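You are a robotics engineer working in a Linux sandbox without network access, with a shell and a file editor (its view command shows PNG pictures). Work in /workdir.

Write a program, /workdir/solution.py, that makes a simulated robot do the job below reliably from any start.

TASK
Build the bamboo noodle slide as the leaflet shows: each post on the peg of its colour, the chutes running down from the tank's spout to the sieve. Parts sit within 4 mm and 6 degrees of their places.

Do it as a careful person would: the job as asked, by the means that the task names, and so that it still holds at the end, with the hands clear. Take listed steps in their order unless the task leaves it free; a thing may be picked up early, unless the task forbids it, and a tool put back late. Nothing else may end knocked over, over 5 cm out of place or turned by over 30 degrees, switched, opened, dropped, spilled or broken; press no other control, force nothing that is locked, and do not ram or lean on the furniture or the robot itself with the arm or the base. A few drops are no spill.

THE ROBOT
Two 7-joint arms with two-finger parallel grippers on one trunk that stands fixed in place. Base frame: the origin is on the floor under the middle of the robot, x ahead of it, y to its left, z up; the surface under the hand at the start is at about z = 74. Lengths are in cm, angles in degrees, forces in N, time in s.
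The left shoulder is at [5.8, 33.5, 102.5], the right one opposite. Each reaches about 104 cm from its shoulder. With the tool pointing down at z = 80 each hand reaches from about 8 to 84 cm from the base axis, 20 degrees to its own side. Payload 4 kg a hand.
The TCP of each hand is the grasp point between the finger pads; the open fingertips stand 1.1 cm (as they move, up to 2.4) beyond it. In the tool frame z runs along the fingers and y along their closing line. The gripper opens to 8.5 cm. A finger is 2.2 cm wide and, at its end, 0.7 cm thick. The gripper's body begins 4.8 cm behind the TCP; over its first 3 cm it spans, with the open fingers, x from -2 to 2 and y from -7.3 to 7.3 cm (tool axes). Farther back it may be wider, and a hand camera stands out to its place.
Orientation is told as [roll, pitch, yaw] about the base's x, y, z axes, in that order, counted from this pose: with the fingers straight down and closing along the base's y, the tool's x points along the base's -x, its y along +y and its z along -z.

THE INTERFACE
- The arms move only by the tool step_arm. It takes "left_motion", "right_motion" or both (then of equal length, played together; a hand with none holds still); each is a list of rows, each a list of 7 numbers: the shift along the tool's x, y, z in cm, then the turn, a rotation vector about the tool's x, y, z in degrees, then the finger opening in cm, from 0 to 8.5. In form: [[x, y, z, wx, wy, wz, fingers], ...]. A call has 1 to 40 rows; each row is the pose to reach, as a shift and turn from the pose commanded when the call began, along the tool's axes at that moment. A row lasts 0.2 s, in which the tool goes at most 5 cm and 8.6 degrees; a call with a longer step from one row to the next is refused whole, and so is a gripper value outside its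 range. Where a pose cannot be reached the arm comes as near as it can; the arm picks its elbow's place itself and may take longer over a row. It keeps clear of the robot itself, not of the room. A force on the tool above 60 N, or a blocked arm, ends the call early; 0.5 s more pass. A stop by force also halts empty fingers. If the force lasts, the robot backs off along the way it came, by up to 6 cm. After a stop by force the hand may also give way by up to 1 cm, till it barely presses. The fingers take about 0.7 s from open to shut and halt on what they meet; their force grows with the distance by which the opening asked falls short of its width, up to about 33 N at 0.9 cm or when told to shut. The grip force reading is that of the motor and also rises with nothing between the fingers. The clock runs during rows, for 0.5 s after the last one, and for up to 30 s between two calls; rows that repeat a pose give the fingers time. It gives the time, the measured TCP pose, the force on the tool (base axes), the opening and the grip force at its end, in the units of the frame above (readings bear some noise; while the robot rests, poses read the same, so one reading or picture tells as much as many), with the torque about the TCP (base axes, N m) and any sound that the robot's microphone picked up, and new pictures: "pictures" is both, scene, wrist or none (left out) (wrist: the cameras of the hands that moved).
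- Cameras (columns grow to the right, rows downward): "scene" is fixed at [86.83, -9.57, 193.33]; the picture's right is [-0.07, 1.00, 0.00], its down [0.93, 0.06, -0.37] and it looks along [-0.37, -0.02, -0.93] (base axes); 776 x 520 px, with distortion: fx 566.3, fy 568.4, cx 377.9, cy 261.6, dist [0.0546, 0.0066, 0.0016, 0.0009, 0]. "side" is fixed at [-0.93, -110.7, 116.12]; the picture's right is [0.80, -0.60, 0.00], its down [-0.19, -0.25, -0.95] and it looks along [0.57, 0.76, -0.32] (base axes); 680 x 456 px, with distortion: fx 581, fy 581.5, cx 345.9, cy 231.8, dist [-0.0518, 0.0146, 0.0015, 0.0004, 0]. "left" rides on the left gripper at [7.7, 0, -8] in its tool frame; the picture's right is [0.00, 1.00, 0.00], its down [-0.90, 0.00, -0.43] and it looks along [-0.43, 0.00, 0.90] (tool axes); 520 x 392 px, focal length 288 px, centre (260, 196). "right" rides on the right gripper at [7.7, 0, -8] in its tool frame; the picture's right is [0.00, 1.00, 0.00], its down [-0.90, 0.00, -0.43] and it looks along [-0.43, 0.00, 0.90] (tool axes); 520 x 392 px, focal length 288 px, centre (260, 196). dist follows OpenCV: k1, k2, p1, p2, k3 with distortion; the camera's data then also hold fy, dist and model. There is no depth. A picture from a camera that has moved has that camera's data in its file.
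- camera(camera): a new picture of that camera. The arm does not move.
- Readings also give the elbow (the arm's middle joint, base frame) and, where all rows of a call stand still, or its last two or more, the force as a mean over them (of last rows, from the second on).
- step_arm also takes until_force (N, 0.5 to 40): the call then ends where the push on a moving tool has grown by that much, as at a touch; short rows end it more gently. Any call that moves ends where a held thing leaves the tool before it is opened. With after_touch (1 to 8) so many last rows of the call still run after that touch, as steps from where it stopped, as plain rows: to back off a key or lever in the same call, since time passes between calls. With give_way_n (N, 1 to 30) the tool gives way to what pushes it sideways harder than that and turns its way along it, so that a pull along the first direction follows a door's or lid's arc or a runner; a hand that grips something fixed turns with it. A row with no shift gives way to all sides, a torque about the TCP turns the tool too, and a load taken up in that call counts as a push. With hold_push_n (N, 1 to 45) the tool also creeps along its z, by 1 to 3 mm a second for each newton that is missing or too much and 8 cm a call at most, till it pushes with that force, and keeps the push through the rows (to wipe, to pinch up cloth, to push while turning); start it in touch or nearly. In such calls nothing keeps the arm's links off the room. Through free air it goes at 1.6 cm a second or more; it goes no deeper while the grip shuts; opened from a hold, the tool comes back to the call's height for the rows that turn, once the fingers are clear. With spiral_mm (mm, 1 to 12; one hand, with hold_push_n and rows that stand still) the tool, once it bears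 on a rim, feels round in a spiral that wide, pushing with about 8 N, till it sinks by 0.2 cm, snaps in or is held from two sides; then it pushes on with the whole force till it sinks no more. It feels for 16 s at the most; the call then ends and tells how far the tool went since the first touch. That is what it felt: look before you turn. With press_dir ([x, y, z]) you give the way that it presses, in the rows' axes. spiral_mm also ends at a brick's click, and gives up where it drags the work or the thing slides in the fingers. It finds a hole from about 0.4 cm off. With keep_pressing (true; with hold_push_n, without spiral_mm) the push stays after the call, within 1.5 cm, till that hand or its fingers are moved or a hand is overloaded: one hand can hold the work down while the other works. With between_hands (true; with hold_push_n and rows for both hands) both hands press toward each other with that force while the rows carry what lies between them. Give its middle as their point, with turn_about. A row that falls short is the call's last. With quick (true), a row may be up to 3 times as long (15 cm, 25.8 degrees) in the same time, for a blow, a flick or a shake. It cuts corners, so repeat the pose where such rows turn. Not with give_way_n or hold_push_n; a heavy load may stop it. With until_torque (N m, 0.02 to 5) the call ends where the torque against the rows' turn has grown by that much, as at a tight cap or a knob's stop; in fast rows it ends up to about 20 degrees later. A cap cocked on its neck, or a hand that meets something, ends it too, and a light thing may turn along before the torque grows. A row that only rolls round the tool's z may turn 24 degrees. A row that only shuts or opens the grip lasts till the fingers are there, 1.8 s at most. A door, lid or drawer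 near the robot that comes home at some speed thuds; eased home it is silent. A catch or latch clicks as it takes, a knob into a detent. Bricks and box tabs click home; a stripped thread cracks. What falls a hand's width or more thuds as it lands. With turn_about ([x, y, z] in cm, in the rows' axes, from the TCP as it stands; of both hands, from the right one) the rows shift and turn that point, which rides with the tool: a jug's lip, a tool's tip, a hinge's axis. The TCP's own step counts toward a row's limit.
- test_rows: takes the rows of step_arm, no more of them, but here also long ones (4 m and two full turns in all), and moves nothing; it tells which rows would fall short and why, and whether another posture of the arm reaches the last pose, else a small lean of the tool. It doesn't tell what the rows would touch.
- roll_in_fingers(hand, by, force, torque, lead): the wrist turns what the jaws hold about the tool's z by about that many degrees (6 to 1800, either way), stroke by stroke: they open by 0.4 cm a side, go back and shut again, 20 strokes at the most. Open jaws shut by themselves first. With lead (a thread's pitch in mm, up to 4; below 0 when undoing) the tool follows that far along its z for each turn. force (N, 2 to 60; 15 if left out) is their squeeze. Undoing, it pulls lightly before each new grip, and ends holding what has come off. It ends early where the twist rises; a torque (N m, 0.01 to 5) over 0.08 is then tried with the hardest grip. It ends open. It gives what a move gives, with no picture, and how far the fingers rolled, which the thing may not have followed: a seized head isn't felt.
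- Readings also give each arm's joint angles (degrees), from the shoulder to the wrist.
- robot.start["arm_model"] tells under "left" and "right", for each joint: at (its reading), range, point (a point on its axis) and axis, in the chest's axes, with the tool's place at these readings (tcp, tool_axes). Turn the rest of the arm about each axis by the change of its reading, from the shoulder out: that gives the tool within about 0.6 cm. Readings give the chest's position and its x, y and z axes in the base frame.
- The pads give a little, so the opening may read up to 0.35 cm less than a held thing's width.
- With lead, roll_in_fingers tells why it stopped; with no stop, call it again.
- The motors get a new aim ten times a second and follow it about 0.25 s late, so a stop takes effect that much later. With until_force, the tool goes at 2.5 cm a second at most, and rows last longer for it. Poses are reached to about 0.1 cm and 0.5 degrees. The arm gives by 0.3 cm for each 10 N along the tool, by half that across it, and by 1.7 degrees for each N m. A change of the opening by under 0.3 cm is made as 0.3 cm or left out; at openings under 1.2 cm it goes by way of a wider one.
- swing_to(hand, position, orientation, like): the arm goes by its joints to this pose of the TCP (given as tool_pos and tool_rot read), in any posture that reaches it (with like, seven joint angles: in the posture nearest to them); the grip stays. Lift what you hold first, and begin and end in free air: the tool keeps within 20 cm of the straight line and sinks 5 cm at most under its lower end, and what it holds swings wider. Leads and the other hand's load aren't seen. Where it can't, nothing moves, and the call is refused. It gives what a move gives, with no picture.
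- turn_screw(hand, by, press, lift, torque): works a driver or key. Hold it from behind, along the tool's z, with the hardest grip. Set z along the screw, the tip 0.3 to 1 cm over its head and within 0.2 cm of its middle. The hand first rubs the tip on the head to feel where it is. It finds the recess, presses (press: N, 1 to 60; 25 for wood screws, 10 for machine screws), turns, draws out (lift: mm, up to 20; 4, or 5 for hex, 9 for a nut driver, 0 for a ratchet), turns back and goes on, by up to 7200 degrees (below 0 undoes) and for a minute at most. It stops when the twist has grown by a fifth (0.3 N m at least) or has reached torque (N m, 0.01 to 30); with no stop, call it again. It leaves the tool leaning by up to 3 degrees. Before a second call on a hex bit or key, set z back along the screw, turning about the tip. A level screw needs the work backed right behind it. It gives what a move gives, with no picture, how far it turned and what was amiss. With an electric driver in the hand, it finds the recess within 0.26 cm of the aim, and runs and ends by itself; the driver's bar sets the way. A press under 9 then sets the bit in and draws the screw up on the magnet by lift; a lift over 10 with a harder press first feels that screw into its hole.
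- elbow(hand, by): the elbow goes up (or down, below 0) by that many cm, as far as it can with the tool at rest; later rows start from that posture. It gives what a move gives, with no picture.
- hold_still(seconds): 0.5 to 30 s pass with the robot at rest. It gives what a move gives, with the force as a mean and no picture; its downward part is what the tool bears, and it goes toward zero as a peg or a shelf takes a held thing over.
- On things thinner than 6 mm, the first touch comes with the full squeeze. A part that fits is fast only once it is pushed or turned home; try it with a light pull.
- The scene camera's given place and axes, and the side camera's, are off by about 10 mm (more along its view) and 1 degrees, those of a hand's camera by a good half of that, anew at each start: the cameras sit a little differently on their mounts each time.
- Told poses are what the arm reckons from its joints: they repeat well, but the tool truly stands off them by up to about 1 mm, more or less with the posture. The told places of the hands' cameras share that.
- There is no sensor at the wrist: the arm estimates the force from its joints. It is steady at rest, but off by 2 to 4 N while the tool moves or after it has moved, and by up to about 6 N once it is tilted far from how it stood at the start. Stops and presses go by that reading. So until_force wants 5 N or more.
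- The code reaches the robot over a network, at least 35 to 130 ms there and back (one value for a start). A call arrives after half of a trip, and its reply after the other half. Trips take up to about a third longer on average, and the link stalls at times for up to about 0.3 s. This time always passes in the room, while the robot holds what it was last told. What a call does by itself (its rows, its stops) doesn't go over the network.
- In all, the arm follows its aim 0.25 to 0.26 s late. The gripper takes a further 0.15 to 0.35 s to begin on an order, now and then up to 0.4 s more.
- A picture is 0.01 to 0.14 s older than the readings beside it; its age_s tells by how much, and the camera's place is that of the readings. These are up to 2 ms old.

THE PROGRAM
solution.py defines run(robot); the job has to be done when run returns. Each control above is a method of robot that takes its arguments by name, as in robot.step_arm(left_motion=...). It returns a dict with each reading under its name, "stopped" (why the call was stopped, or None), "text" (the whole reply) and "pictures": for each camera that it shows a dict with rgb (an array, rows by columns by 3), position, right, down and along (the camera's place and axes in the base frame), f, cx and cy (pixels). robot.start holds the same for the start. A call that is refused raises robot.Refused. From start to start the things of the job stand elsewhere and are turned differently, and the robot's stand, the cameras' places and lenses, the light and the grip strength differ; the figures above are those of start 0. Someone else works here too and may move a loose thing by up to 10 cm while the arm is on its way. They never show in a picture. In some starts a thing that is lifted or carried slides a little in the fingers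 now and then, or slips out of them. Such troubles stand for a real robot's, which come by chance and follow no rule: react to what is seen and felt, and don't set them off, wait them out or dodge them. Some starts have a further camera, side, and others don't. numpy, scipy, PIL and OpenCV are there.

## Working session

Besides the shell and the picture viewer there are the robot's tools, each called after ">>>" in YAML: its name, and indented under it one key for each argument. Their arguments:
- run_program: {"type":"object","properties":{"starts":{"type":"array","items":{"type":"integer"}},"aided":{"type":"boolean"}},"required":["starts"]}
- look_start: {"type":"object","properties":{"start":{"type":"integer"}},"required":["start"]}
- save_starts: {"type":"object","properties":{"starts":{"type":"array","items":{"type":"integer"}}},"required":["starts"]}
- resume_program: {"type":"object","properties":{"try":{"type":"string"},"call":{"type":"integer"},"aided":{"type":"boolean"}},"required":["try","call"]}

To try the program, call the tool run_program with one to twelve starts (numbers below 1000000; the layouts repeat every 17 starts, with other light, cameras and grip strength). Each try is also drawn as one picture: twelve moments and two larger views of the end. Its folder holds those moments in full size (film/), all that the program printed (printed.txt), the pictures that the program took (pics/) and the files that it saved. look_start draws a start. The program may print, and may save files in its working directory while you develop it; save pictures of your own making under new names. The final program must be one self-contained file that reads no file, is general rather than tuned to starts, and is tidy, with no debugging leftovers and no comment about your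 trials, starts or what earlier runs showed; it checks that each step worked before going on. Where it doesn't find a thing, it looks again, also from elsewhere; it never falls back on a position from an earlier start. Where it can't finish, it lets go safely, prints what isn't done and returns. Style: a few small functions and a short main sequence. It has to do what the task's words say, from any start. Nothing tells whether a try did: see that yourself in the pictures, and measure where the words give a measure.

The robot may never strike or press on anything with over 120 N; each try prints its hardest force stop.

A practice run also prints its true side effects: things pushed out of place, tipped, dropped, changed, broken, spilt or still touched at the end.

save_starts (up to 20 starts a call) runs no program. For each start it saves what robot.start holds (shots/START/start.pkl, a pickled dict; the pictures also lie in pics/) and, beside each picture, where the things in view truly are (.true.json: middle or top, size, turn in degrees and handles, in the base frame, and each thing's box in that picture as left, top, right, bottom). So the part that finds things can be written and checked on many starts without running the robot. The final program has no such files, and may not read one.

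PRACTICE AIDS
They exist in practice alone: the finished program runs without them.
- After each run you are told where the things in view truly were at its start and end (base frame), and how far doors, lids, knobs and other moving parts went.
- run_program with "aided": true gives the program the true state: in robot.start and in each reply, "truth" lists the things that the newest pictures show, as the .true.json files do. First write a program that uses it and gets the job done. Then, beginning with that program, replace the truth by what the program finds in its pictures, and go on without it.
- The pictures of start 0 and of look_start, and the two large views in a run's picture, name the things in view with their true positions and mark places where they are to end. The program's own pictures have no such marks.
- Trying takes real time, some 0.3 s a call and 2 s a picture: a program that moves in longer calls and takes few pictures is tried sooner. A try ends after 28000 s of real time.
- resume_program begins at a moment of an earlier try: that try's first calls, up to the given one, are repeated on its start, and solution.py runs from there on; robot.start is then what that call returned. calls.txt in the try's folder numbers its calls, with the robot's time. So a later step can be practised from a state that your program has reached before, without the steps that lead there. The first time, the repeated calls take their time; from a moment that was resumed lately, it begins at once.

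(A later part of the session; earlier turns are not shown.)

View /workdir/v/a.png

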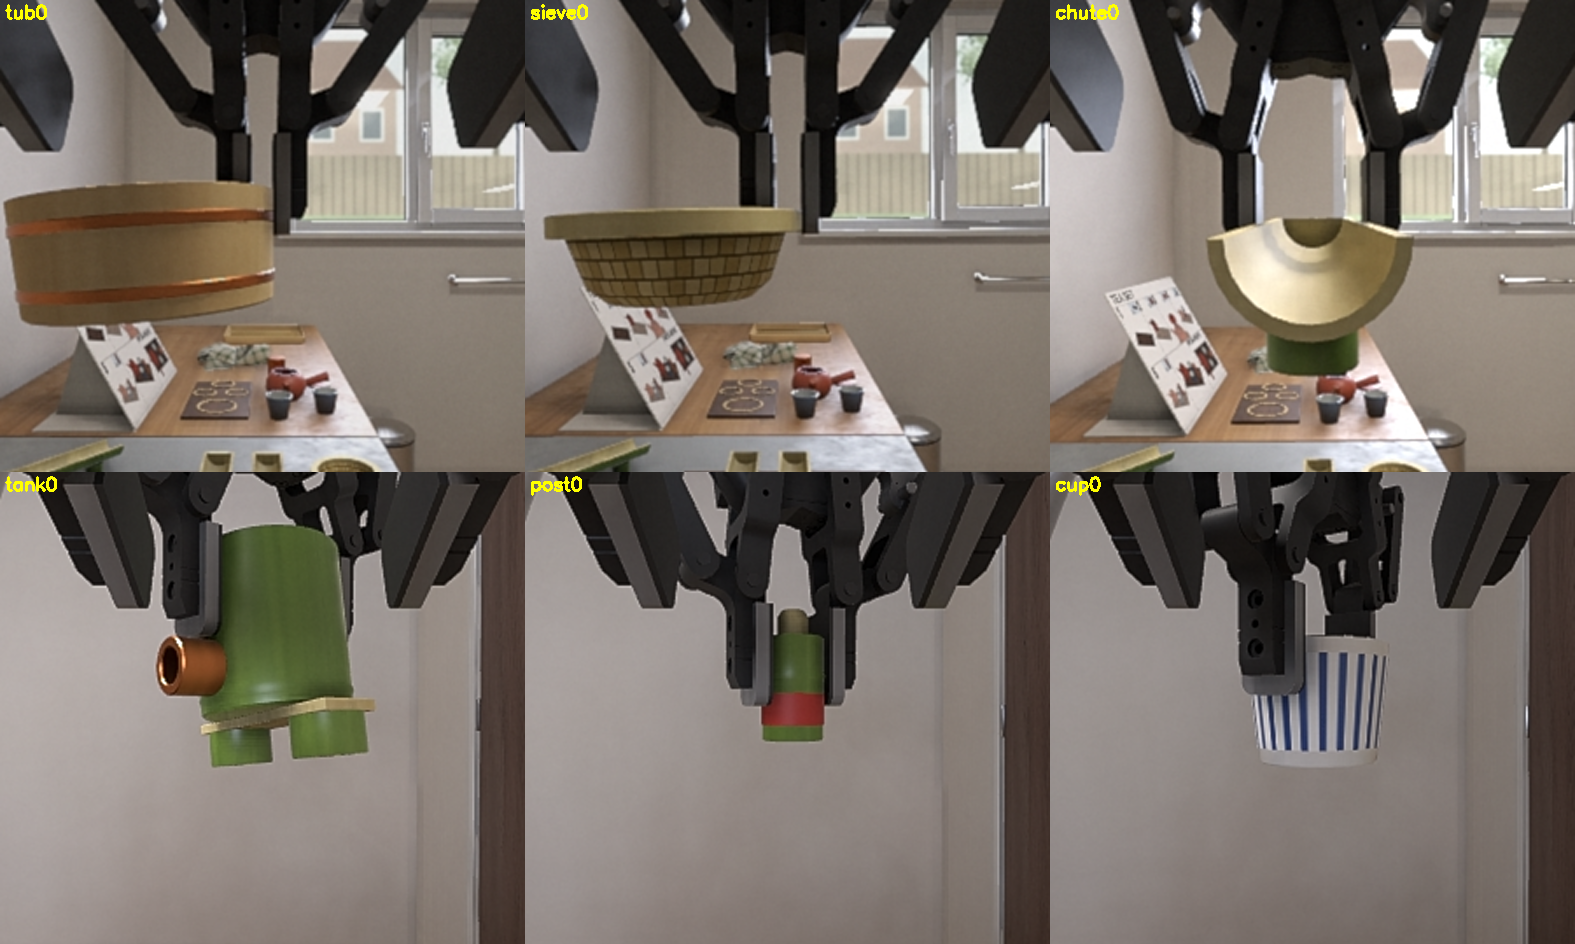

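View /workdir/v/b.png

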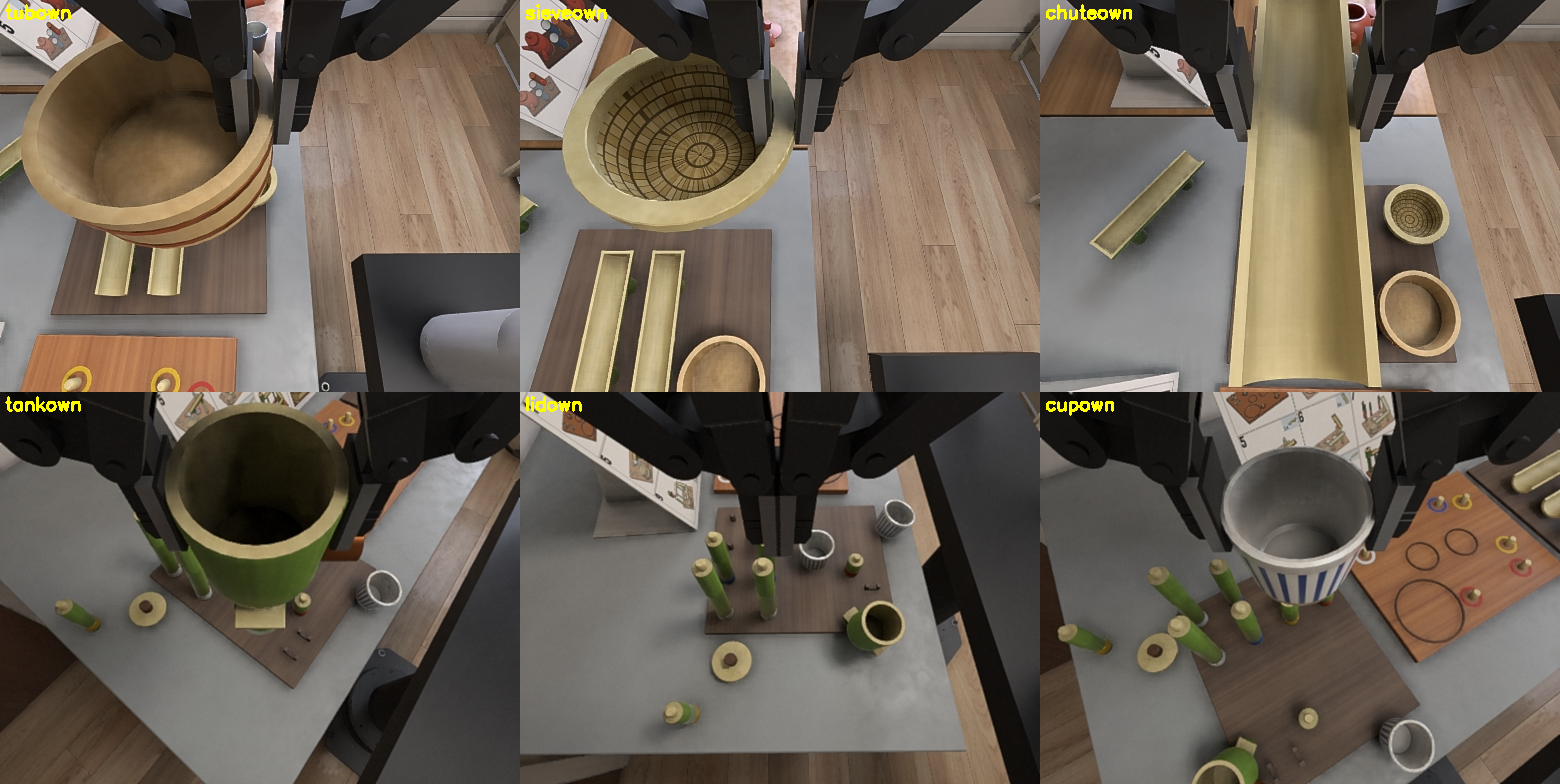

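```bash
cd /workdir && ls -la . src v runs | head -150 && cat src/a_geometry.py
```

```text
.:
total 104
drwxr-xr-x  8 agent agent 4096 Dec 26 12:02 .
drwxr-xr-x 22 root  root  4096 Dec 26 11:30 ..
-rw-r--r--  1 agent agent  941 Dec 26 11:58 calib0.py
-rw-r--r--  1 agent agent 5000 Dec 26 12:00 fitshape.py
-rw-r--r--  1 agent agent  831 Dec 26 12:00 fs1.py
-rw-r--r--  1 agent agent 1980 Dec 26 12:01 fs2.py
-rw-r--r--  1 agent agent  543 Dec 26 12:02 fs3.py
-rw-r--r--  1 agent agent 3488 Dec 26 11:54 lib0.py
-rw-r--r--  1 agent agent  754 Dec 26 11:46 mont.py
-rw-r--r--  1 agent agent 2289 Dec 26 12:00 p1.pkl
-rw-r--r--  1 agent agent 5133 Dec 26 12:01 p2.pkl
-rw-r--r--  1 agent agent 5133 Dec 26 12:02 p3.pkl
drwxr-xr-x  2 agent agent 4096 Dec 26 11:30 pics
drwxr-xr-x 10 agent agent 4096 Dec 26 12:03 runs
-rw-r--r--  1 agent agent 4636 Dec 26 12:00 shapes_dev.py
drwxr-xr-x 19 agent agent 4096 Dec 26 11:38 shots
-rw-r--r--  1 agent agent 5272 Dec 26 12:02 solution.py
drwxr-xr-x  2 agent agent 4096 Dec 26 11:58 src
drwxr-xr-x  3 agent agent 4096 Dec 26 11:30 start0
-rw-r--r--  1 agent agent  847 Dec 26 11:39 util.py
drwxr-xr-x  2 agent agent 4096 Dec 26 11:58 v

runs:
total 40
drwxr-xr-x 10 agent agent 4096 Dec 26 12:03 .
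drwxr-xr-x  8 agent agent 4096 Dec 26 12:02 ..
drwxr-xr-x  4 agent agent 4096 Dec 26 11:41 002_start0
drwxr-xr-x  4 agent agent 4096 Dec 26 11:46 003_start0
drwxr-xr-x  4 agent agent 4096 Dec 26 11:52 004_start0
drwxr-xr-x  4 agent agent 4096 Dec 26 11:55 005_start0
drwxr-xr-x  4 agent agent 4096 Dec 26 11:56 005_start10
drwxr-xr-x  4 agent agent 4096 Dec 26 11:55 005_start2
drwxr-xr-x  4 agent agent 4096 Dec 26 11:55 005_start6
drwxr-xr-x  4 agent agent 4096 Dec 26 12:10 006_start0

src:
total 16
drwxr-xr-x 2 agent agent 4096 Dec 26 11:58 .
drwxr-xr-x 8 agent agent 4096 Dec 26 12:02 ..
-rw-r--r-- 1 agent agent 7972 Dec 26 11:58 a_geometry.py

v:
total 26556
drwxr-xr-x 2 agent agent    4096 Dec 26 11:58 .
drwxr-xr-x 8 agent agent    4096 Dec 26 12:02 ..
-rw-r--r-- 1 agent agent 1744977 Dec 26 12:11 a.png
-rw-r--r-- 1 agent agent 1744743 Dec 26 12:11 b.png
-rw-r--r-- 1 agent agent 1750315 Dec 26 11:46 c.png
-rw-r--r-- 1 agent agent 2672542 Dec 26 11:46 d.png
-rw-r--r-- 1 agent agent 2722259 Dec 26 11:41 l0.png
-rw-r--r-- 1 agent agent 2688315 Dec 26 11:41 l1.png
-rw-r--r-- 1 agent agent 2249229 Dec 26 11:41 l2.png
-rw-r--r-- 1 agent agent 2584247 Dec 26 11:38 m0.png
-rw-r--r-- 1 agent agent 2461857 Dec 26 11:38 m1.png
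-rw-r--r-- 1 agent agent 2363520 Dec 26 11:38 m2.png
-rw-r--r-- 1 agent agent 2400470 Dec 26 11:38 m3.png
-rw-r--r-- 1 agent agent  550161 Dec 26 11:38 m4.png
-rw-r--r-- 1 agent agent  586290 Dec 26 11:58 r0.png
-rw-r--r-- 1 agent agent  606098 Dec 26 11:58 r8.png
-rw-r--r-- 1 agent agent   21878 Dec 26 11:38 truth.txt
"""Builds the bamboo noodle slide of the leaflet.

The hand cameras are calibrated on the base, every part is found by fitting its model to the pictures, and each
part is measured again before it is gripped, in the fingers, and once it is in its place. Units: cm, degrees, N.
"""
import itertools

import cv2
import numpy as np
from numpy.linalg import inv, norm
from scipy import ndimage
from scipy.spatial import cKDTree
from scipy.spatial.transform import Rotation

# ---------------------------------------------------------------- frames

UP = np.array([0.0, 0.0, 1.0])


def frame(rotation=np.eye(3), place=(0, 0, 0)):
    T = np.eye(4)
    T[:3, :3], T[:3, 3] = rotation, place
    return T


def shift(x=0.0, y=0.0, z=0.0):
    return frame(place=(x, y, z))


def turn(x=0.0, y=0.0, z=0.0):
    """A turn given as a rotation vector."""
    return frame(cv2.Rodrigues(np.radians([x, y, z], dtype=float))[0])


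def turn_of(T):
    return Rotation.from_matrix(T[:3, :3]).as_rotvec(degrees=True)


def moved(T, points):
    return np.asarray(points, float) @ T[:3, :3].T + T[:3, 3]


def unit(v):
    return v / np.maximum(norm(v, axis=-1, keepdims=True), 1e-9)


def angle(a, b):
    return np.degrees(np.arccos(np.clip(unit(np.asarray(a, float)) @ unit(np.asarray(b, float)), -1, 1)))


def heading(v):
    return np.degrees(np.arctan2(v[1], v[0]))


def nudged(T, step, about=(0, 0, 0)):
    """T shifted by step[:3] and turned by step[3:] (outer axes) about one of its own points."""
    pivot = moved(T, about)
    return shift(*(pivot + step[:3])) @ turn(*step[3:]) @ shift(*-pivot) @ T


def spaced(length, step):
    """Fractions of a length, evenly spread about a step apart."""
    count = max(1, int(np.ceil(length / step)))
    return (np.arange(count) + 0.5) / count


# ---------------------------------------------------------------- solids

class Box:
    def __init__(self, T, size, paint):
        self.T, self.back, self.half, self.paint = T, inv(T), np.array(size) / 2, paint
        self.centre, self.radius = T[:3, 3], norm(self.half)

    def hit(self, eye, rays):
        """Depth and paint where rays (in the solid's frame) first meet it."""
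        rays = np.where(np.abs(rays) < 1e-9, 1e-9, rays)
        middle, reach = -eye / rays, self.half / np.abs(rays)
        enter, leave = (middle - reach).max(1), (middle + reach).min(1)
        return np.where((enter < leave) & (enter > 0), enter, np.inf), np.full(len(rays), self.paint)

    def edges(self, eye, step):
        """Points on the lines that may show as edges from the eye, and the lines' directions."""
        points, along = [], []
        for axis, a, b in itertools.product(range(3), (-1, 1), (-1, 1)):
            s = 2 * spaced(2 * self.half[axis], step) - 1
            points.append(np.roll(np.c_[s, a + 0 * s, b + 0 * s], axis, 1) * self.half)
            along.append(np.tile(np.eye(3)[axis], (len(s), 1)))
        return np.vstack(points), np.vstack(along)

    def skin(self, step):
        grid = np.meshgrid(*[np.linspace(-1, 1, int(2 * h / step) + 2) for h in self.half])
        points = np.stack(grid, -1).reshape(-1, 3)
        return points[np.abs(points).max(1) == 1] * self.half


class Lathe:
    """A profile of (radius, height, paint of the next stretch) spun about z; a half one keeps only x > 0.

    The profile runs outward along the bottom, up the outside and inward along the top.
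    """

    def __init__(self, T, profile, half=False):
        self.T, self.back, self.is_half = T, inv(T), half
        self.corners = np.array([p[:2] for p in profile], float)
        self.paints = np.array([p[2] for p in profile[:-1]])
        self.start, self.run = self.corners[:-1], np.diff(self.corners, axis=0)
        self.a, self.b = unit(self.run)[:, 1], -unit(self.run)[:, 0]
        self.c = self.a * self.start[:, 0] + self.b * self.start[:, 1]
        middle = (self.corners[:, 1].min() + self.corners[:, 1].max()) / 2
        self.centre, self.radius = moved(T, (0, 0, middle)), norm(self.corners - (0, middle), axis=1).max()

    def hit(self, eye, rays):
        a, b, (x, y, z) = self.a, self.b, rays.T[:, :, None]
        k = self.c - b * eye[2]
        A = a * a * (x * x + y * y) - (b * z) ** 2
        B = a * a * (eye[0] * x + eye[1] * y) + k * b * z
        C = a * a * (eye[0] ** 2 + eye[1] ** 2) - k * k
        with np.errstate(all="ignore"):
            t = np.where(a == 0, k / np.minimum(b * z, -1e-9), (-B - np.sign(a) * np.sqrt(B * B - A * C)) / A)
            r = np.hypot(eye[0] + t * x, eye[1] + t * y) - self.start[:, 0]
            h = eye[2] + t * z - self.start[:, 1]
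            s = (r * self.run[:, 0] + h * self.run[:, 1]) / (self.run ** 2).sum(1)
            good = (t > 0) & (s >= 0) & (s <= 1) & (np.abs(a * r + b * h) < 1e-3)
            if self.is_half:
                good &= eye[0] + t * x > 0
        t = np.where(good, t, np.inf)
        return t.min(1), self.paints[t.argmin(1)]

    def circle(self, r, z, step):
        w = 2 * np.pi * spaced(2 * np.pi * r, step)
        return np.c_[r * np.cos(w), r * np.sin(w), z + 0 * w], np.c_[-np.sin(w), np.cos(w), 0 * w]

    def edges(self, eye, step):
        lines = [self.circle(r, z, step) for r, z in np.unique(self.corners, axis=0) if r > 0]
        for start, run, a, b, c in zip(self.start, self.run, self.a, self.b, self.c):
            lean, reach = c - b * eye[2], a * np.hypot(eye[0], eye[1])
            for side in (-1, 1) if abs(lean) < abs(reach) else ():
                w = np.arctan2(eye[1], eye[0]) + side * np.arccos(lean / reach)
                plane = np.array([[np.cos(w), np.sin(w), 0], [0, 0, 1]])
                s = spaced(norm(run), step)[:, None]
                lines.append(((start + s * run) @ plane, unit(run @ plane) + 0 * s))
        points, along = (np.vstack(column) for column in zip(*lines))
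        keep = (points[:, 0] > 0) | (not self.is_half)
        return points[keep], along[keep]

    def skin(self, step):
        rings = [start + s * run for start, run in zip(self.start, self.run)
                 for s in np.linspace(0, 1, int(norm(run) / step) + 2)[:-1]] + [self.corners[-1]]
        points = np.vstack([self.circle(r, z, step)[0] for r, z in rings])
        return points[(points[:, 0] > 0) | (not self.is_half)]


class Shape:
    """Solids joined rigidly."""

    def __init__(self, name, solids, step=0.4):
        self.name, self.solids = name, solids
        self.skin = np.vstack([moved(s.T, s.skin(step)) for s in solids])
        self.centre = (self.skin.min(0) + self.skin.max(0)) / 2
        self.radius = norm(self.skin - self.centre, axis=1).max() + 0.1


class Thing:
    """A shape at a pose."""

    def __init__(self, shape, T):
        self.shape, self.T = shape, T

    @property
    def centre(self):
        return moved(self.T, self.shape.centre)

    @property
    def skin(self):
        return moved(self.T, self.shape.skin)


def passing(eye, rays, ball):
    """Which rays pass through the ball that holds a shape or solid."""
    to = ball.centre - eye
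    return np.flatnonzero(to @ to - (rays @ to) ** 2 < ball.radius ** 2)


def cast(things, eye, rays):
    """Depth, paint and index of the thing that each unit ray meets first (inf, 0, -1 where it meets none)."""
    depth, paint, owner = np.full(len(rays), np.inf), np.zeros(len(rays), int), np.full(len(rays), -1)
    for index, thing in enumerate(things):
        own_eye, own_rays = (eye - thing.T[:3, 3]) @ thing.T[:3, :3], rays @ thing.T[:3, :3]
        near = passing(own_eye, own_rays, thing.shape)
        for solid in thing.shape.solids if len(near) else ():
            some = near[passing(own_eye, own_rays[near], solid)]
            if len(some):
                t, p = solid.hit(moved(solid.back, own_eye), own_rays[some] @ solid.T[:3, :3])
                first = t < depth[some]
                depth[some[first]], paint[some[first]], owner[some[first]] = t[first], p[first], index
    return depth, paint, owner
```

```bash
cd /workdir && cat shapes_dev.py fitshape.py lib0.py util.py mont.py
```

```text
exec(open('src/a_geometry.py').read())
GREEN,PALE,WOOD,BOARD,DARK,RED,YELLOW,BLUE,WHITE,COPPER,BLACK,GREY,TRAY=range(1,14)
SH=16
I=np.eye(4)
P=dict(bx=31.6,by=26.4,bh=1.6,ri=1.25,ro=1.8,pr=.55,pr2=.4,ph=1.8,pc=1.5,
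 w0x=-12.2,w0y=10.86,w1x=-12.2,w1y=5.66,b0x=-5.0,b0y=8.22,b1x=6.0,b1y=8.22,y0x=10.53,y0y=6.38,y1x=10.53,y1y=-4.62,r0x=9.05,r0y=-9.06,r1x=-1.95,r1y=-9.06,
 c0x=-3.8,c0y=.62,c1x=4.0,c1y=-.38,tx=-9.26,ty=-7.6,cri=2.55,cro=2.85,tri=5.03,tro=5.33,rh=.2,
 r=1.15,rb=1.2,b0=.4,b1=1.5,tr=.52,tr2=.38,th=1.2,tc=.3,
 cl0=-9.2,cl1=9.8,cz=4.25,cs=4.0,cR=2.05,cr=1.75,cw=.3,lr=1.25,
 kR=2.8,kr=2.35,kz0=2.4,kz1=8.0,kf=3.,bz=3.7,bR=.95,br=.65,bl=4.55,bs=0.,kl=1.25,klh=1.8,kbx=1.9,kby=7.4,kbz0=1.8,kbz1=2.4,
 lR=2.9,lp=2.2,lz0=.7,lz1=1.2,lk=.8,lh=2.6,
 uR=2.8,ur=2.5,ub=2.2,uh=4.6,uf=.5,
 tR=4.6,tr_=3.95,tb=4.3,tH=4.2,tf=.7,tbi=3.7,
 sR=4.5,sr=3.5,sH=3.2,sz=2.6,sb=2.4,so=4.0,
 pR=.6,pL=5.2)
def ring(x,y,z,ri,ro,h,paint): return Lathe(shift(x,y,z),[(ro,0,paint),(ro,h,paint),(ri,h,paint),(ri,0)])
def base(p):
    z=p['bh'];s=[Box(shift(z=z/2),(p['bx'],p['by'],z),BOARD)]
    for k,c in (('w',WHITE),('b',BLUE),('y',YELLOW),('r',RED)):
        for j in '01':
            x,y=p[k+j+'x'],p[k+j+'y']
            s.append(Lathe(shift(x,y,z+.01),[(p['ro'],0,c),(p['ri'],0)]))
            s.append(Lathe(shift(x,y,z),[(p['pr'],0,PALE),(p['pr'],p['pc'],PALE),(p['pr2'],p['ph'],PALE),(0,p['ph'])]))
    s+=[ring(p['c0x'],p['c0y'],z,p['cri'],p['cro'],p['rh'],DARK),ring(p['c1x'],p['c1y'],z,p['cri'],p['cro'],p['rh'],DARK),ring(p['tx'],p['ty'],z,p['tri'],p['tro'],p['rh'],DARK)]
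    return s
def post(H,c):
    def f(p):
        r=p['r'];h=H-p['th']
        return [Lathe(I,[(0,0,PALE),(r,0,GREEN),(r,p['b0'],c),(p['rb'],p['b0'],c),(p['rb'],p['b1'],c),(r,p['b1'],GREEN),(r,h,PALE),(p['tr'],h,PALE),(p['tr'],H-p['tc'],PALE),(p['tr2'],H,PALE),(0,H)])]
    return f
def chute(p):
    F=shift(z=p['cz'])@turn(y=90+p['cs']);a,b,R,r,w=p['cl0'],p['cl1'],p['cR'],p['cr'],p['cw']
    s=[Lathe(F,[(0,a,PALE),(R,a,GREEN),(R,b,PALE),(r,b,PALE),(r,a+w,PALE),(0,a+w)],half=True)]
    for sg in(-1,1): s.append(Box(F@shift(0.005,sg*(R+r)/2,(a+b)/2),(.01,R-r,b-a),PALE))
    s.append(Box(F@shift(0.005,0,a+w/2),(.01,2*r,w),PALE))
    for x in(-5.5,5.5):
        h=p['cz']-x*np.tan(np.radians(p['cs']))-1.9
        s.append(Lathe(shift(x),[(0,0,GREEN),(p['lr'],0,GREEN),(p['lr'],h,GREEN),(0,h)]))
    return s
def tank(p):
    s=[Lathe(I,[(0,p['kz0'],GREEN),(p['kR'],p['kz0'],GREEN),(p['kR'],p['kz1'],PALE),(p['kr'],p['kz1'],PALE+SH),(p['kr'],p['kf'],PALE+SH),(0,p['kf'])])]
    s.append(Lathe(shift(z=p['bz'])@turn(y=90+p['bs']),[(p['bR'],2.6,COPPER),(p['bR'],p['bl'],COPPER),(p['br'],p['bl'],COPPER),(p['br'],2.6)]))
    s.append(Box(shift(z=(p['kbz0']+p['kbz1'])/2),(p['kbx'],p['kby'],p['kbz1']-p['kbz0']),PALE))
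    for y in(-2.6,2.6): s.append(Lathe(shift(y=y),[(0,0,GREEN),(p['kl'],0,GREEN),(p['kl'],p['klh'],GREEN),(0,p['klh'])]))
    return s
def lid(p): return [Lathe(I,[(0,0,PALE),(p['lp'],0,PALE),(p['lp'],p['lz0'],PALE),(p['lR'],p['lz0'],PALE),(p['lR'],p['lz1'],PALE),(p['lk'],p['lz1'],DARK),(p['lk'],p['lh'],DARK),(0,p['lh'])])]
def cup(p): return [Lathe(I,[(0,0,WHITE),(p['ub'],0,WHITE+SH),(p['uR'],p['uh'],WHITE),(p['ur'],p['uh'],WHITE+SH),(p['ub']-.3,p['uf'],WHITE+SH),(0,p['uf'])])]
def tub(p): return [Lathe(I,[(0,0,WOOD),(p['tb'],0,WOOD+SH),(p['tR'],p['tH'],WOOD),(p['tr_'],p['tH'],WOOD+SH),(p['tbi'],p['tf'],WOOD+SH),(0,p['tf'])])]
def sieve(p): return [Lathe(I,[(0,0,PALE+SH),(p['sb'],0,PALE+SH),(p['so'],p['sz'],PALE),(p['sR'],p['sz'],PALE),(p['sR'],p['sH'],PALE),(p['sr'],p['sH'],PALE+SH),(p['sb']-.3,.4,PALE+SH),(0,.4)])]
def spout(p): L=p['pL']/2;return [Lathe(turn(y=90),[(0,-L,PALE),(p['pR'],-L,PALE),(p['pR'],L,PALE),(0,L)])]
MAKE=dict(base=base,red=post(5,RED),yellow=post(8.8,YELLOW),blue=post(12.6,BLUE),white=post(16,WHITE),chute=chute,tank=tank,lid=lid,cup=cup,tub=tub,sieve=sieve,spout=spout)
def fingers(w):
    c=np.clip((w/2-.57)/5.75,-1,1);th=np.arccos(c);tip=1.1+5.75*(np.sin(th)-.765);s=[]
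    def link(a,b,thick,wide):
        a,b=np.array(a),np.array(b);d=b-a
        return shift(0,*(a+b)/2)@turn(x=-np.degrees(np.arctan2(d[0],d[1]))),(wide,thick,norm(d)+thick*.6)
    ph=th-np.radians(56.8);kn=(3.06+3.17*np.cos(ph),-8.35+3.17*np.sin(ph))
    parts=[(shift(0,w/2+.35,tip-1.875),(2.2,.7,3.75)),(shift(0,w/2+1.05,tip-2.3),(2.2,.8,3.0)),(shift(0,w/2+1.55,tip-4.8),(3.0,2.9,2.1)),
      link((1.32,-7.75),(w/2+.75,tip-4.45),1.3,3.9),link((w/2+2.4,tip-5.1),kn,1.4,2.8)]
    for T,size in parts:
        for f in (I,turn(z=180)): s.append(Box(f@T,size,BLACK))
    s.append(Box(shift(z=-7.8),(4,7.5,6),BLACK))
    return s
import pickle,sys
exec(open('shapes_dev.py').read())
from mont import mont
class V:
    def __init__(s,c,side,w):
        s.rgb=c['rgb'].astype('f4');s.side=side;s.f,s.cx,s.cy=c['f'],c['cx']-.5,c['cy']-.5;s.w=w
        R=np.array([c['right'],c['down'],c['along']]).T;U,_,Vt=np.linalg.svd(R);s.told=frame(U@Vt,c['position'])
    def T(s,p): return s.told@shift(*[p[s.side+k] for k in 'xyz'])@turn(*[p[s.side+k] for k in 'abc'])
    def tool(s): return s.told@inv(CAMT)
    def proj(s,X,p):
        Y=moved(inv(s.T(p)),X);return Y[:,:2]/Y[:,2:]*s.f+(s.cx,s.cy)
    def rays(s,uv,p): return unit(np.c_[(uv-(s.cx,s.cy))/s.f,np.ones(len(uv))])@s.T(p)[:3,:3].T
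CAMT=frame(np.array([[0,1,0],[-.902,0,-.4317],[-.4317,0,.902]]).T,(7.7,0,-8))
def pose(p,n): return shift(*[p[n+'.'+k] for k in 'xyz'])@turn(p[n+'.a'],p[n+'.b'],0)@turn(z=p[n+'.c'])
def edges(solids,T,eye):
    X=[];D=[]
    for s in solids:
        W=T@s.T;x,d=s.edges(moved(inv(W),eye),.3137);X.append(moved(W,x));D.append(d@W[:3,:3].T)
    return np.vstack(X),np.vstack(D)
def match(v,name,kind,p,things,rng):
    eye=v.T(p)[:3,3];X,D=edges(things[name].shape.solids,pose(p,name),eye)
    uv=v.proj(X,p);t=unit(v.proj(X+.01*D,p)-uv);n=np.c_[t[:,1],-t[:,0]]
    ok=(uv>6).all(1)&(uv<(514,386)).all(1)&(moved(inv(v.T(p)),X)[:,2]>3);ix=np.flatnonzero(ok)
    if len(ix)<10:return None
    uv,n,X=uv[ix],n[ix],X[ix]
    al=list(things.values())+[Thing(Shape('f',fingers(v.w),3),v.tool())]
    da,pa,oa=cast(al,eye,v.rays(uv-.15*n,p));db,pb,ob=cast(al,eye,v.rays(uv+.15*n,p))
    dark=cv2.dilate((cv2.blur(v.rgb,(5,5)).max(2)<45).astype('u1'),np.ones((5,5)))
    ok=((pa!=pb)|(oa!=ob))&(np.minimum(da,db)>norm(X-eye,axis=1)-.5)&(pa!=BLACK)&(pb!=BLACK)
    for e in(-8,8): ok&=cast(al[-1:],eye,v.rays(uv+e*n,p))[1]==0
    ix,uv,n=ix[ok],uv[ok],n[ok]
    if len(ix)<10:return None
    ts=np.arange(-rng-1,rng+1.01,.25);S=(uv[:,None]+ts[None,:,None]*n[:,None]).astype('f4')
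    pr=cv2.remap(cv2.GaussianBlur(v.rgb,(0,0),.6),S[...,0],S[...,1],cv2.INTER_CUBIC)
    G=norm(pr[:,4:]-pr[:,:-4],axis=2);tt=ts[2:-2]
    pk=np.zeros_like(G);pk[:,1:-1]=(G[:,1:-1]>=G[:,2:])&(G[:,1:-1]>=G[:,:-2])
    sc=np.sqrt(G)*pk*np.exp(-.5*(tt/rng*1.5)**2);k=sc.argmax(1).clip(1,len(tt)-2);r=np.arange(len(k))
    a,b,c=G[r,k-1],G[r,k],G[r,k+1];off=tt[k]+.25*np.clip(.5*(a-c)/np.minimum(a-2*b+c,-1e-6),-.5,.5)
    ok=(b>9)&(sc.max(1)>0)
    return ix[ok],n[ok],(uv+off[:,None]*n)[ok],uv
def fit(p,inst,pairs,free,rngs,sig={}):
    p0=dict(p)
    for rng in rngs:
        things={n:Thing(Shape(k,MAKE[k](p),2),pose(p,n)) for n,k in inst.items()}
        M=[(v,n,m) for v,n in pairs if (m:=match(v,n,inst[n],p,things,rng))]
        def res(q,key=None,base=None):
            sol={};out=[]
            for j,(v,n,m) in enumerate(M):
                if key and (('.' in key and key.split('.')[0]!=n) or (key[:-1] in('left','right') and key[:-1]!=v.side) or (key in P and key not in USES[inst[n]])): out.append(base[j]);continue
                if inst[n] not in sol: sol[inst[n]]=MAKE[inst[n]](q)
                X,_=edges(sol[inst[n]],pose(q,n),v.T(q)[:3,3])
                out.append(((v.proj(X[m[0].clip(0,len(X)-1)],q)-m[2])*m[1]).sum(1))
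            return out
        r0=res(p);r=np.concatenate(r0);J=np.array([(np.concatenate(res({**p,k:p[k]+1e-5},k,r0))-r)/1e-5 for k in free]).T
        J[np.abs(J)>1e3]=0
        s=np.array([sig.get(k,2 if k[-1] in 'abc' and(k not in P) or k in('cs','bs') else .5) for k in free]);x0=np.array([p[k]-p0[k] for k in free]);dx=np.zeros(len(free))
        for it in range(6):
            w=1/(1+((r+J@dx)/(.3+rng*.1))**2);H=J.T@(J*w[:,None])+np.diag(1/s**2);dx=np.linalg.solve(H,-(J.T@(w*r)+x0/s**2))
        for k,d in zip(free,dx):p[k]+=d
    print('n',len(r),'mad',np.median(abs(r)).round(3));sd=np.sqrt(np.diag(inv(H)))
    print(' '.join(f'{k}={p[k]:.2f}'+(f'(±{e:.2f})' if e>.06 else '') for k,e in zip(free,sd)))
class Spy(dict):
    def __getitem__(s,k): s.used.add(k);return dict.__getitem__(s,k)
USES={}
for k,f in MAKE.items(): q=Spy(P);q.used=set();f(q);USES[k]=q.used
def overlay(v,names,p,inst,Z=4,pad=12,crop=True):
    things={n:Thing(Shape(k,MAKE[k](p),2),pose(p,n)) for n,k in inst.items()}
    im=cv2.resize(v.rgb[:,:,::-1].astype('u1'),None,fx=Z,fy=Z,interpolation=cv2.INTER_CUBIC);al=[]
    for n in names:
        m=match(v,n,inst[n],p,things,2)
        if m:
            al.append(m[3])
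            for u in m[3]: cv2.circle(im,tuple(((u+.5)*Z-.5).round().astype(int)),1,(255,0,255),-1)
    if al and crop:
        al=np.vstack(al);a=((al.min(0)-pad).clip(0)*Z).astype(int);b=((al.max(0)+pad)*Z).astype(int);im=im[a[1]:b[1],a[0]:b[0]]
    return im[::-1,::-1].copy()
log=pickle.load(open('runs/003_start0/exp2.pkl','rb'))
vs=[V(o['pictures'][s],s,8.5) for n,s,o in log]
vs5=[V(c,s,8.5) for n,s,c,o in pickle.load(open('runs/005_start0/exp.pkl','rb'))[:-1]]
vs4=[V(c,s,o[s+'_gripper_width']) for n,s,c,o in pickle.load(open('runs/004_start0/exp.pkl','rb'))]
def six(n,ks='xyzabc'): return [n+'.'+k for k in ks]
import numpy as np, cv2, pickle, time
from scipy.spatial.transform import Rotation as Rot
R0=np.diag([-1.,1,-1])
def rpy2R(r): return Rot.from_euler('xyz',r,degrees=True).as_matrix()@R0
def R2rpy(R): return Rot.from_matrix(R@R0).as_euler('xyz',degrees=True)
class Arm:
    def __init__(s,robot,side,st):
        s.r=robot;s.side=side;s.st=st;s.g=st['last'][side+'_gripper_width'];s.g=min(s.g,8.5)
    @property
    def p(s): return np.array(s.st['last'][s.side+'_tool_pos'],float)
    @property
    def R(s): return rpy2R(s.st['last'][s.side+'_tool_rot'])
    def rows(s,p,R,g,step=4.5,ang=8):
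        d=s.R.T@(np.array(p,float)-s.p); w=Rot.from_matrix(s.R.T@R).as_rotvec(degrees=True)
        n=int(max(1,np.ceil(np.linalg.norm(d)/step),np.ceil(np.linalg.norm(w)/ang)))
        return [[*map(float,d*k/n),*map(float,w*k/n),float(g)] for k in range(1,n+1)]
    def go(s,p,R=None,g=None,step=4.5,ang=8,**kw):
        if R is None:R=s.R
        if g is not None:s.g=g
        while True:
            rows=s.rows(p,R,s.g,step,ang)
            o=s.r.step_arm(**{s.side+'_motion':rows[:40]},**kw); s.st['last']=o
            if len(rows)<=40 or o['stopped']:break
        if o['stopped']:print('stopped',o['stopped'])
        return o
    def pic(s):
        return s.r.camera(camera=s.side)['pictures'][s.side]
CAM=np.array([7.7,0,-8.]); ALONG=np.array([-0.4317,0,0.902])
def look(A,target,az,off,dist,**kw):
    """camera looks at target, heading az, off degrees from vertical"""
    R=rpy2R([0,-(off-25.6),az])
    p=np.array(target,float)-R@ALONG*dist-R@CAM
    return A.go(p,R,**kw)
SIGN={'left':np.array([-1,1,1,1,1,1,1.]),'right':np.array([1,1,-1,1,-1,1,-1.])}
LIM=np.array([175,126,175,145,175,117,175.])
def rz(a):c,s=np.cos(a),np.sin(a);return np.array([[c,-s,0],[s,c,0],[0,0,1]])
def ry(a):c,s=np.cos(a),np.sin(a);return np.array([[c,0,s],[0,1,0],[-s,0,c]])
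def ik(side,p,R,psi=20):
    sg=1 if side=='left' else -1
    S=np.array([6,33.5*sg,102.5]);a,b=42.08,31.44
    W=np.array(p)-30.95*R[:,2];d=np.linalg.norm(W-S);n=(W-S)/d
    if d>a+b-0.3:return None
    x=(a*a-b*b+d*d)/(2*d);h=np.sqrt(a*a-x*x)
    up=np.array([0,0,1.])-n*n[2];up/=np.linalg.norm(up);out=np.cross(up,n)*sg
    E=S+n*x+h*(up*np.cos(np.radians(psi))+out*np.sin(np.radians(psi)))
    u=(E-S)/a;f=(W-E)/b
    q1=np.arctan2(u[1],u[0]);q2=np.arccos(u[2]);M=rz(q1)@ry(q2);g=M.T@f
    q3=np.arctan2(g[1],g[0]);q4=np.arccos(g[2]);M=M@rz(q3)@ry(q4)
    N=M.T@R@np.diag([-1,-1,1.])
    q5=np.arctan2(N[1,2],N[0,2]);q6=np.arccos(N[2,2]);q7=np.arctan2(N[2,1],-N[2,0])
    return np.degrees([q1,q2,q3,q4,q5,q6,q7])*SIGN[side]
def swing(A,p,R,psi=20):
    q=ik(A.side,p,R,psi); t0=A.st['last']['time_s']
    try:
        o=A.r.swing_to(hand=A.side,position=[float(v) for v in p],orientation=[float(v) for v in R2rpy(R)],like=[float(v) for v in q])
    except A.r.Refused as e:
        print('refused',A.side,np.round(p),np.round(q),e);return None
    A.st['last']=o
    print('swing',A.side,np.round(q),o[A.side+'_joint angles'],'err',np.round(A.p-p,2),round(np.degrees(Rot.from_matrix(A.R.T@R).magnitude()),2),'dt',round(o['time_s']-t0,1),o['stopped'])
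    return o
def swivel(side,o):
    sg=1 if side=='left' else -1
    S=np.array([6,33.5*sg,102.5]);R=rpy2R(o[side+'_tool_rot']);W=np.array(o[side+'_tool_pos'])-30.95*R[:,2]
    n=(W-S)/np.linalg.norm(W-S);up=np.array([0,0,1.])-n*n[2];up/=np.linalg.norm(up);out=np.cross(up,n)*sg
    e=np.array(o[side+'_elbow'])-S
    return round(np.degrees(np.arctan2(e@out,e@up)))
import numpy as np, cv2, json, pickle
def load_cam(png):
    d=json.load(open(png.replace('.png','.json')))
    c={k:(np.array(v,float) if isinstance(v,list) else v) for k,v in d.items()}
    c['rgb']=cv2.imread(png)[:,:,::-1].copy()
    return c
def ray(c,uv):
    uv=np.atleast_2d(np.array(uv,float))
    K=np.array([[c['f'],0,c['cx']],[0,c.get('fy',c['f']),c['cy']],[0,0,1]])
    p=cv2.undistortPoints(uv[:,None],K,np.array(c.get('dist',np.zeros(5)),float))[:,0]
    d=p[:,:1]*c['right']+p[:,1:]*c['down']+c['along']
    return d/np.linalg.norm(d,axis=1,keepdims=True)
def onz(c,uv,z):
    d=ray(c,uv); return c['position']+d*((z-c['position'][2])/d[:,2:])
def tri(cs,uvs):
    A=np.zeros((3,3));b=np.zeros(3)
    for c,uv in zip(cs,uvs):
        d=ray(c,uv)[0];M=np.eye(3)-np.outer(d,d);A+=M;b+=M@c['position']
    return np.linalg.solve(A,b)
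import sys,cv2,numpy as np
def mont(ims,out,cols=2,scale=1.5,labels=None):
    ims=[cv2.resize(i,None,fx=scale,fy=scale,interpolation=cv2.INTER_CUBIC) for i in ims]
    H=max(i.shape[0] for i in ims);W=max(i.shape[1] for i in ims)
    ims=[cv2.copyMakeBorder(i,0,H-i.shape[0],0,W-i.shape[1],0) for i in ims]
    if labels:
        for i,l in zip(ims,labels): cv2.putText(i,str(l),(5,18),0,0.6,(0,255,255),2)
    while len(ims)%cols: ims.append(np.zeros_like(ims[0]))
    cv2.imwrite(out,np.vstack([np.hstack(ims[k:k+cols]) for k in range(0,len(ims),cols)]))
if __name__=='__main__':
    out,cols,scale=sys.argv[1],int(sys.argv[2]),float(sys.argv[3])
    mont([cv2.imread(f) for f in sys.argv[4:]],out,cols,scale,[f.split('/')[-1] for f in sys.argv[4:]])
```

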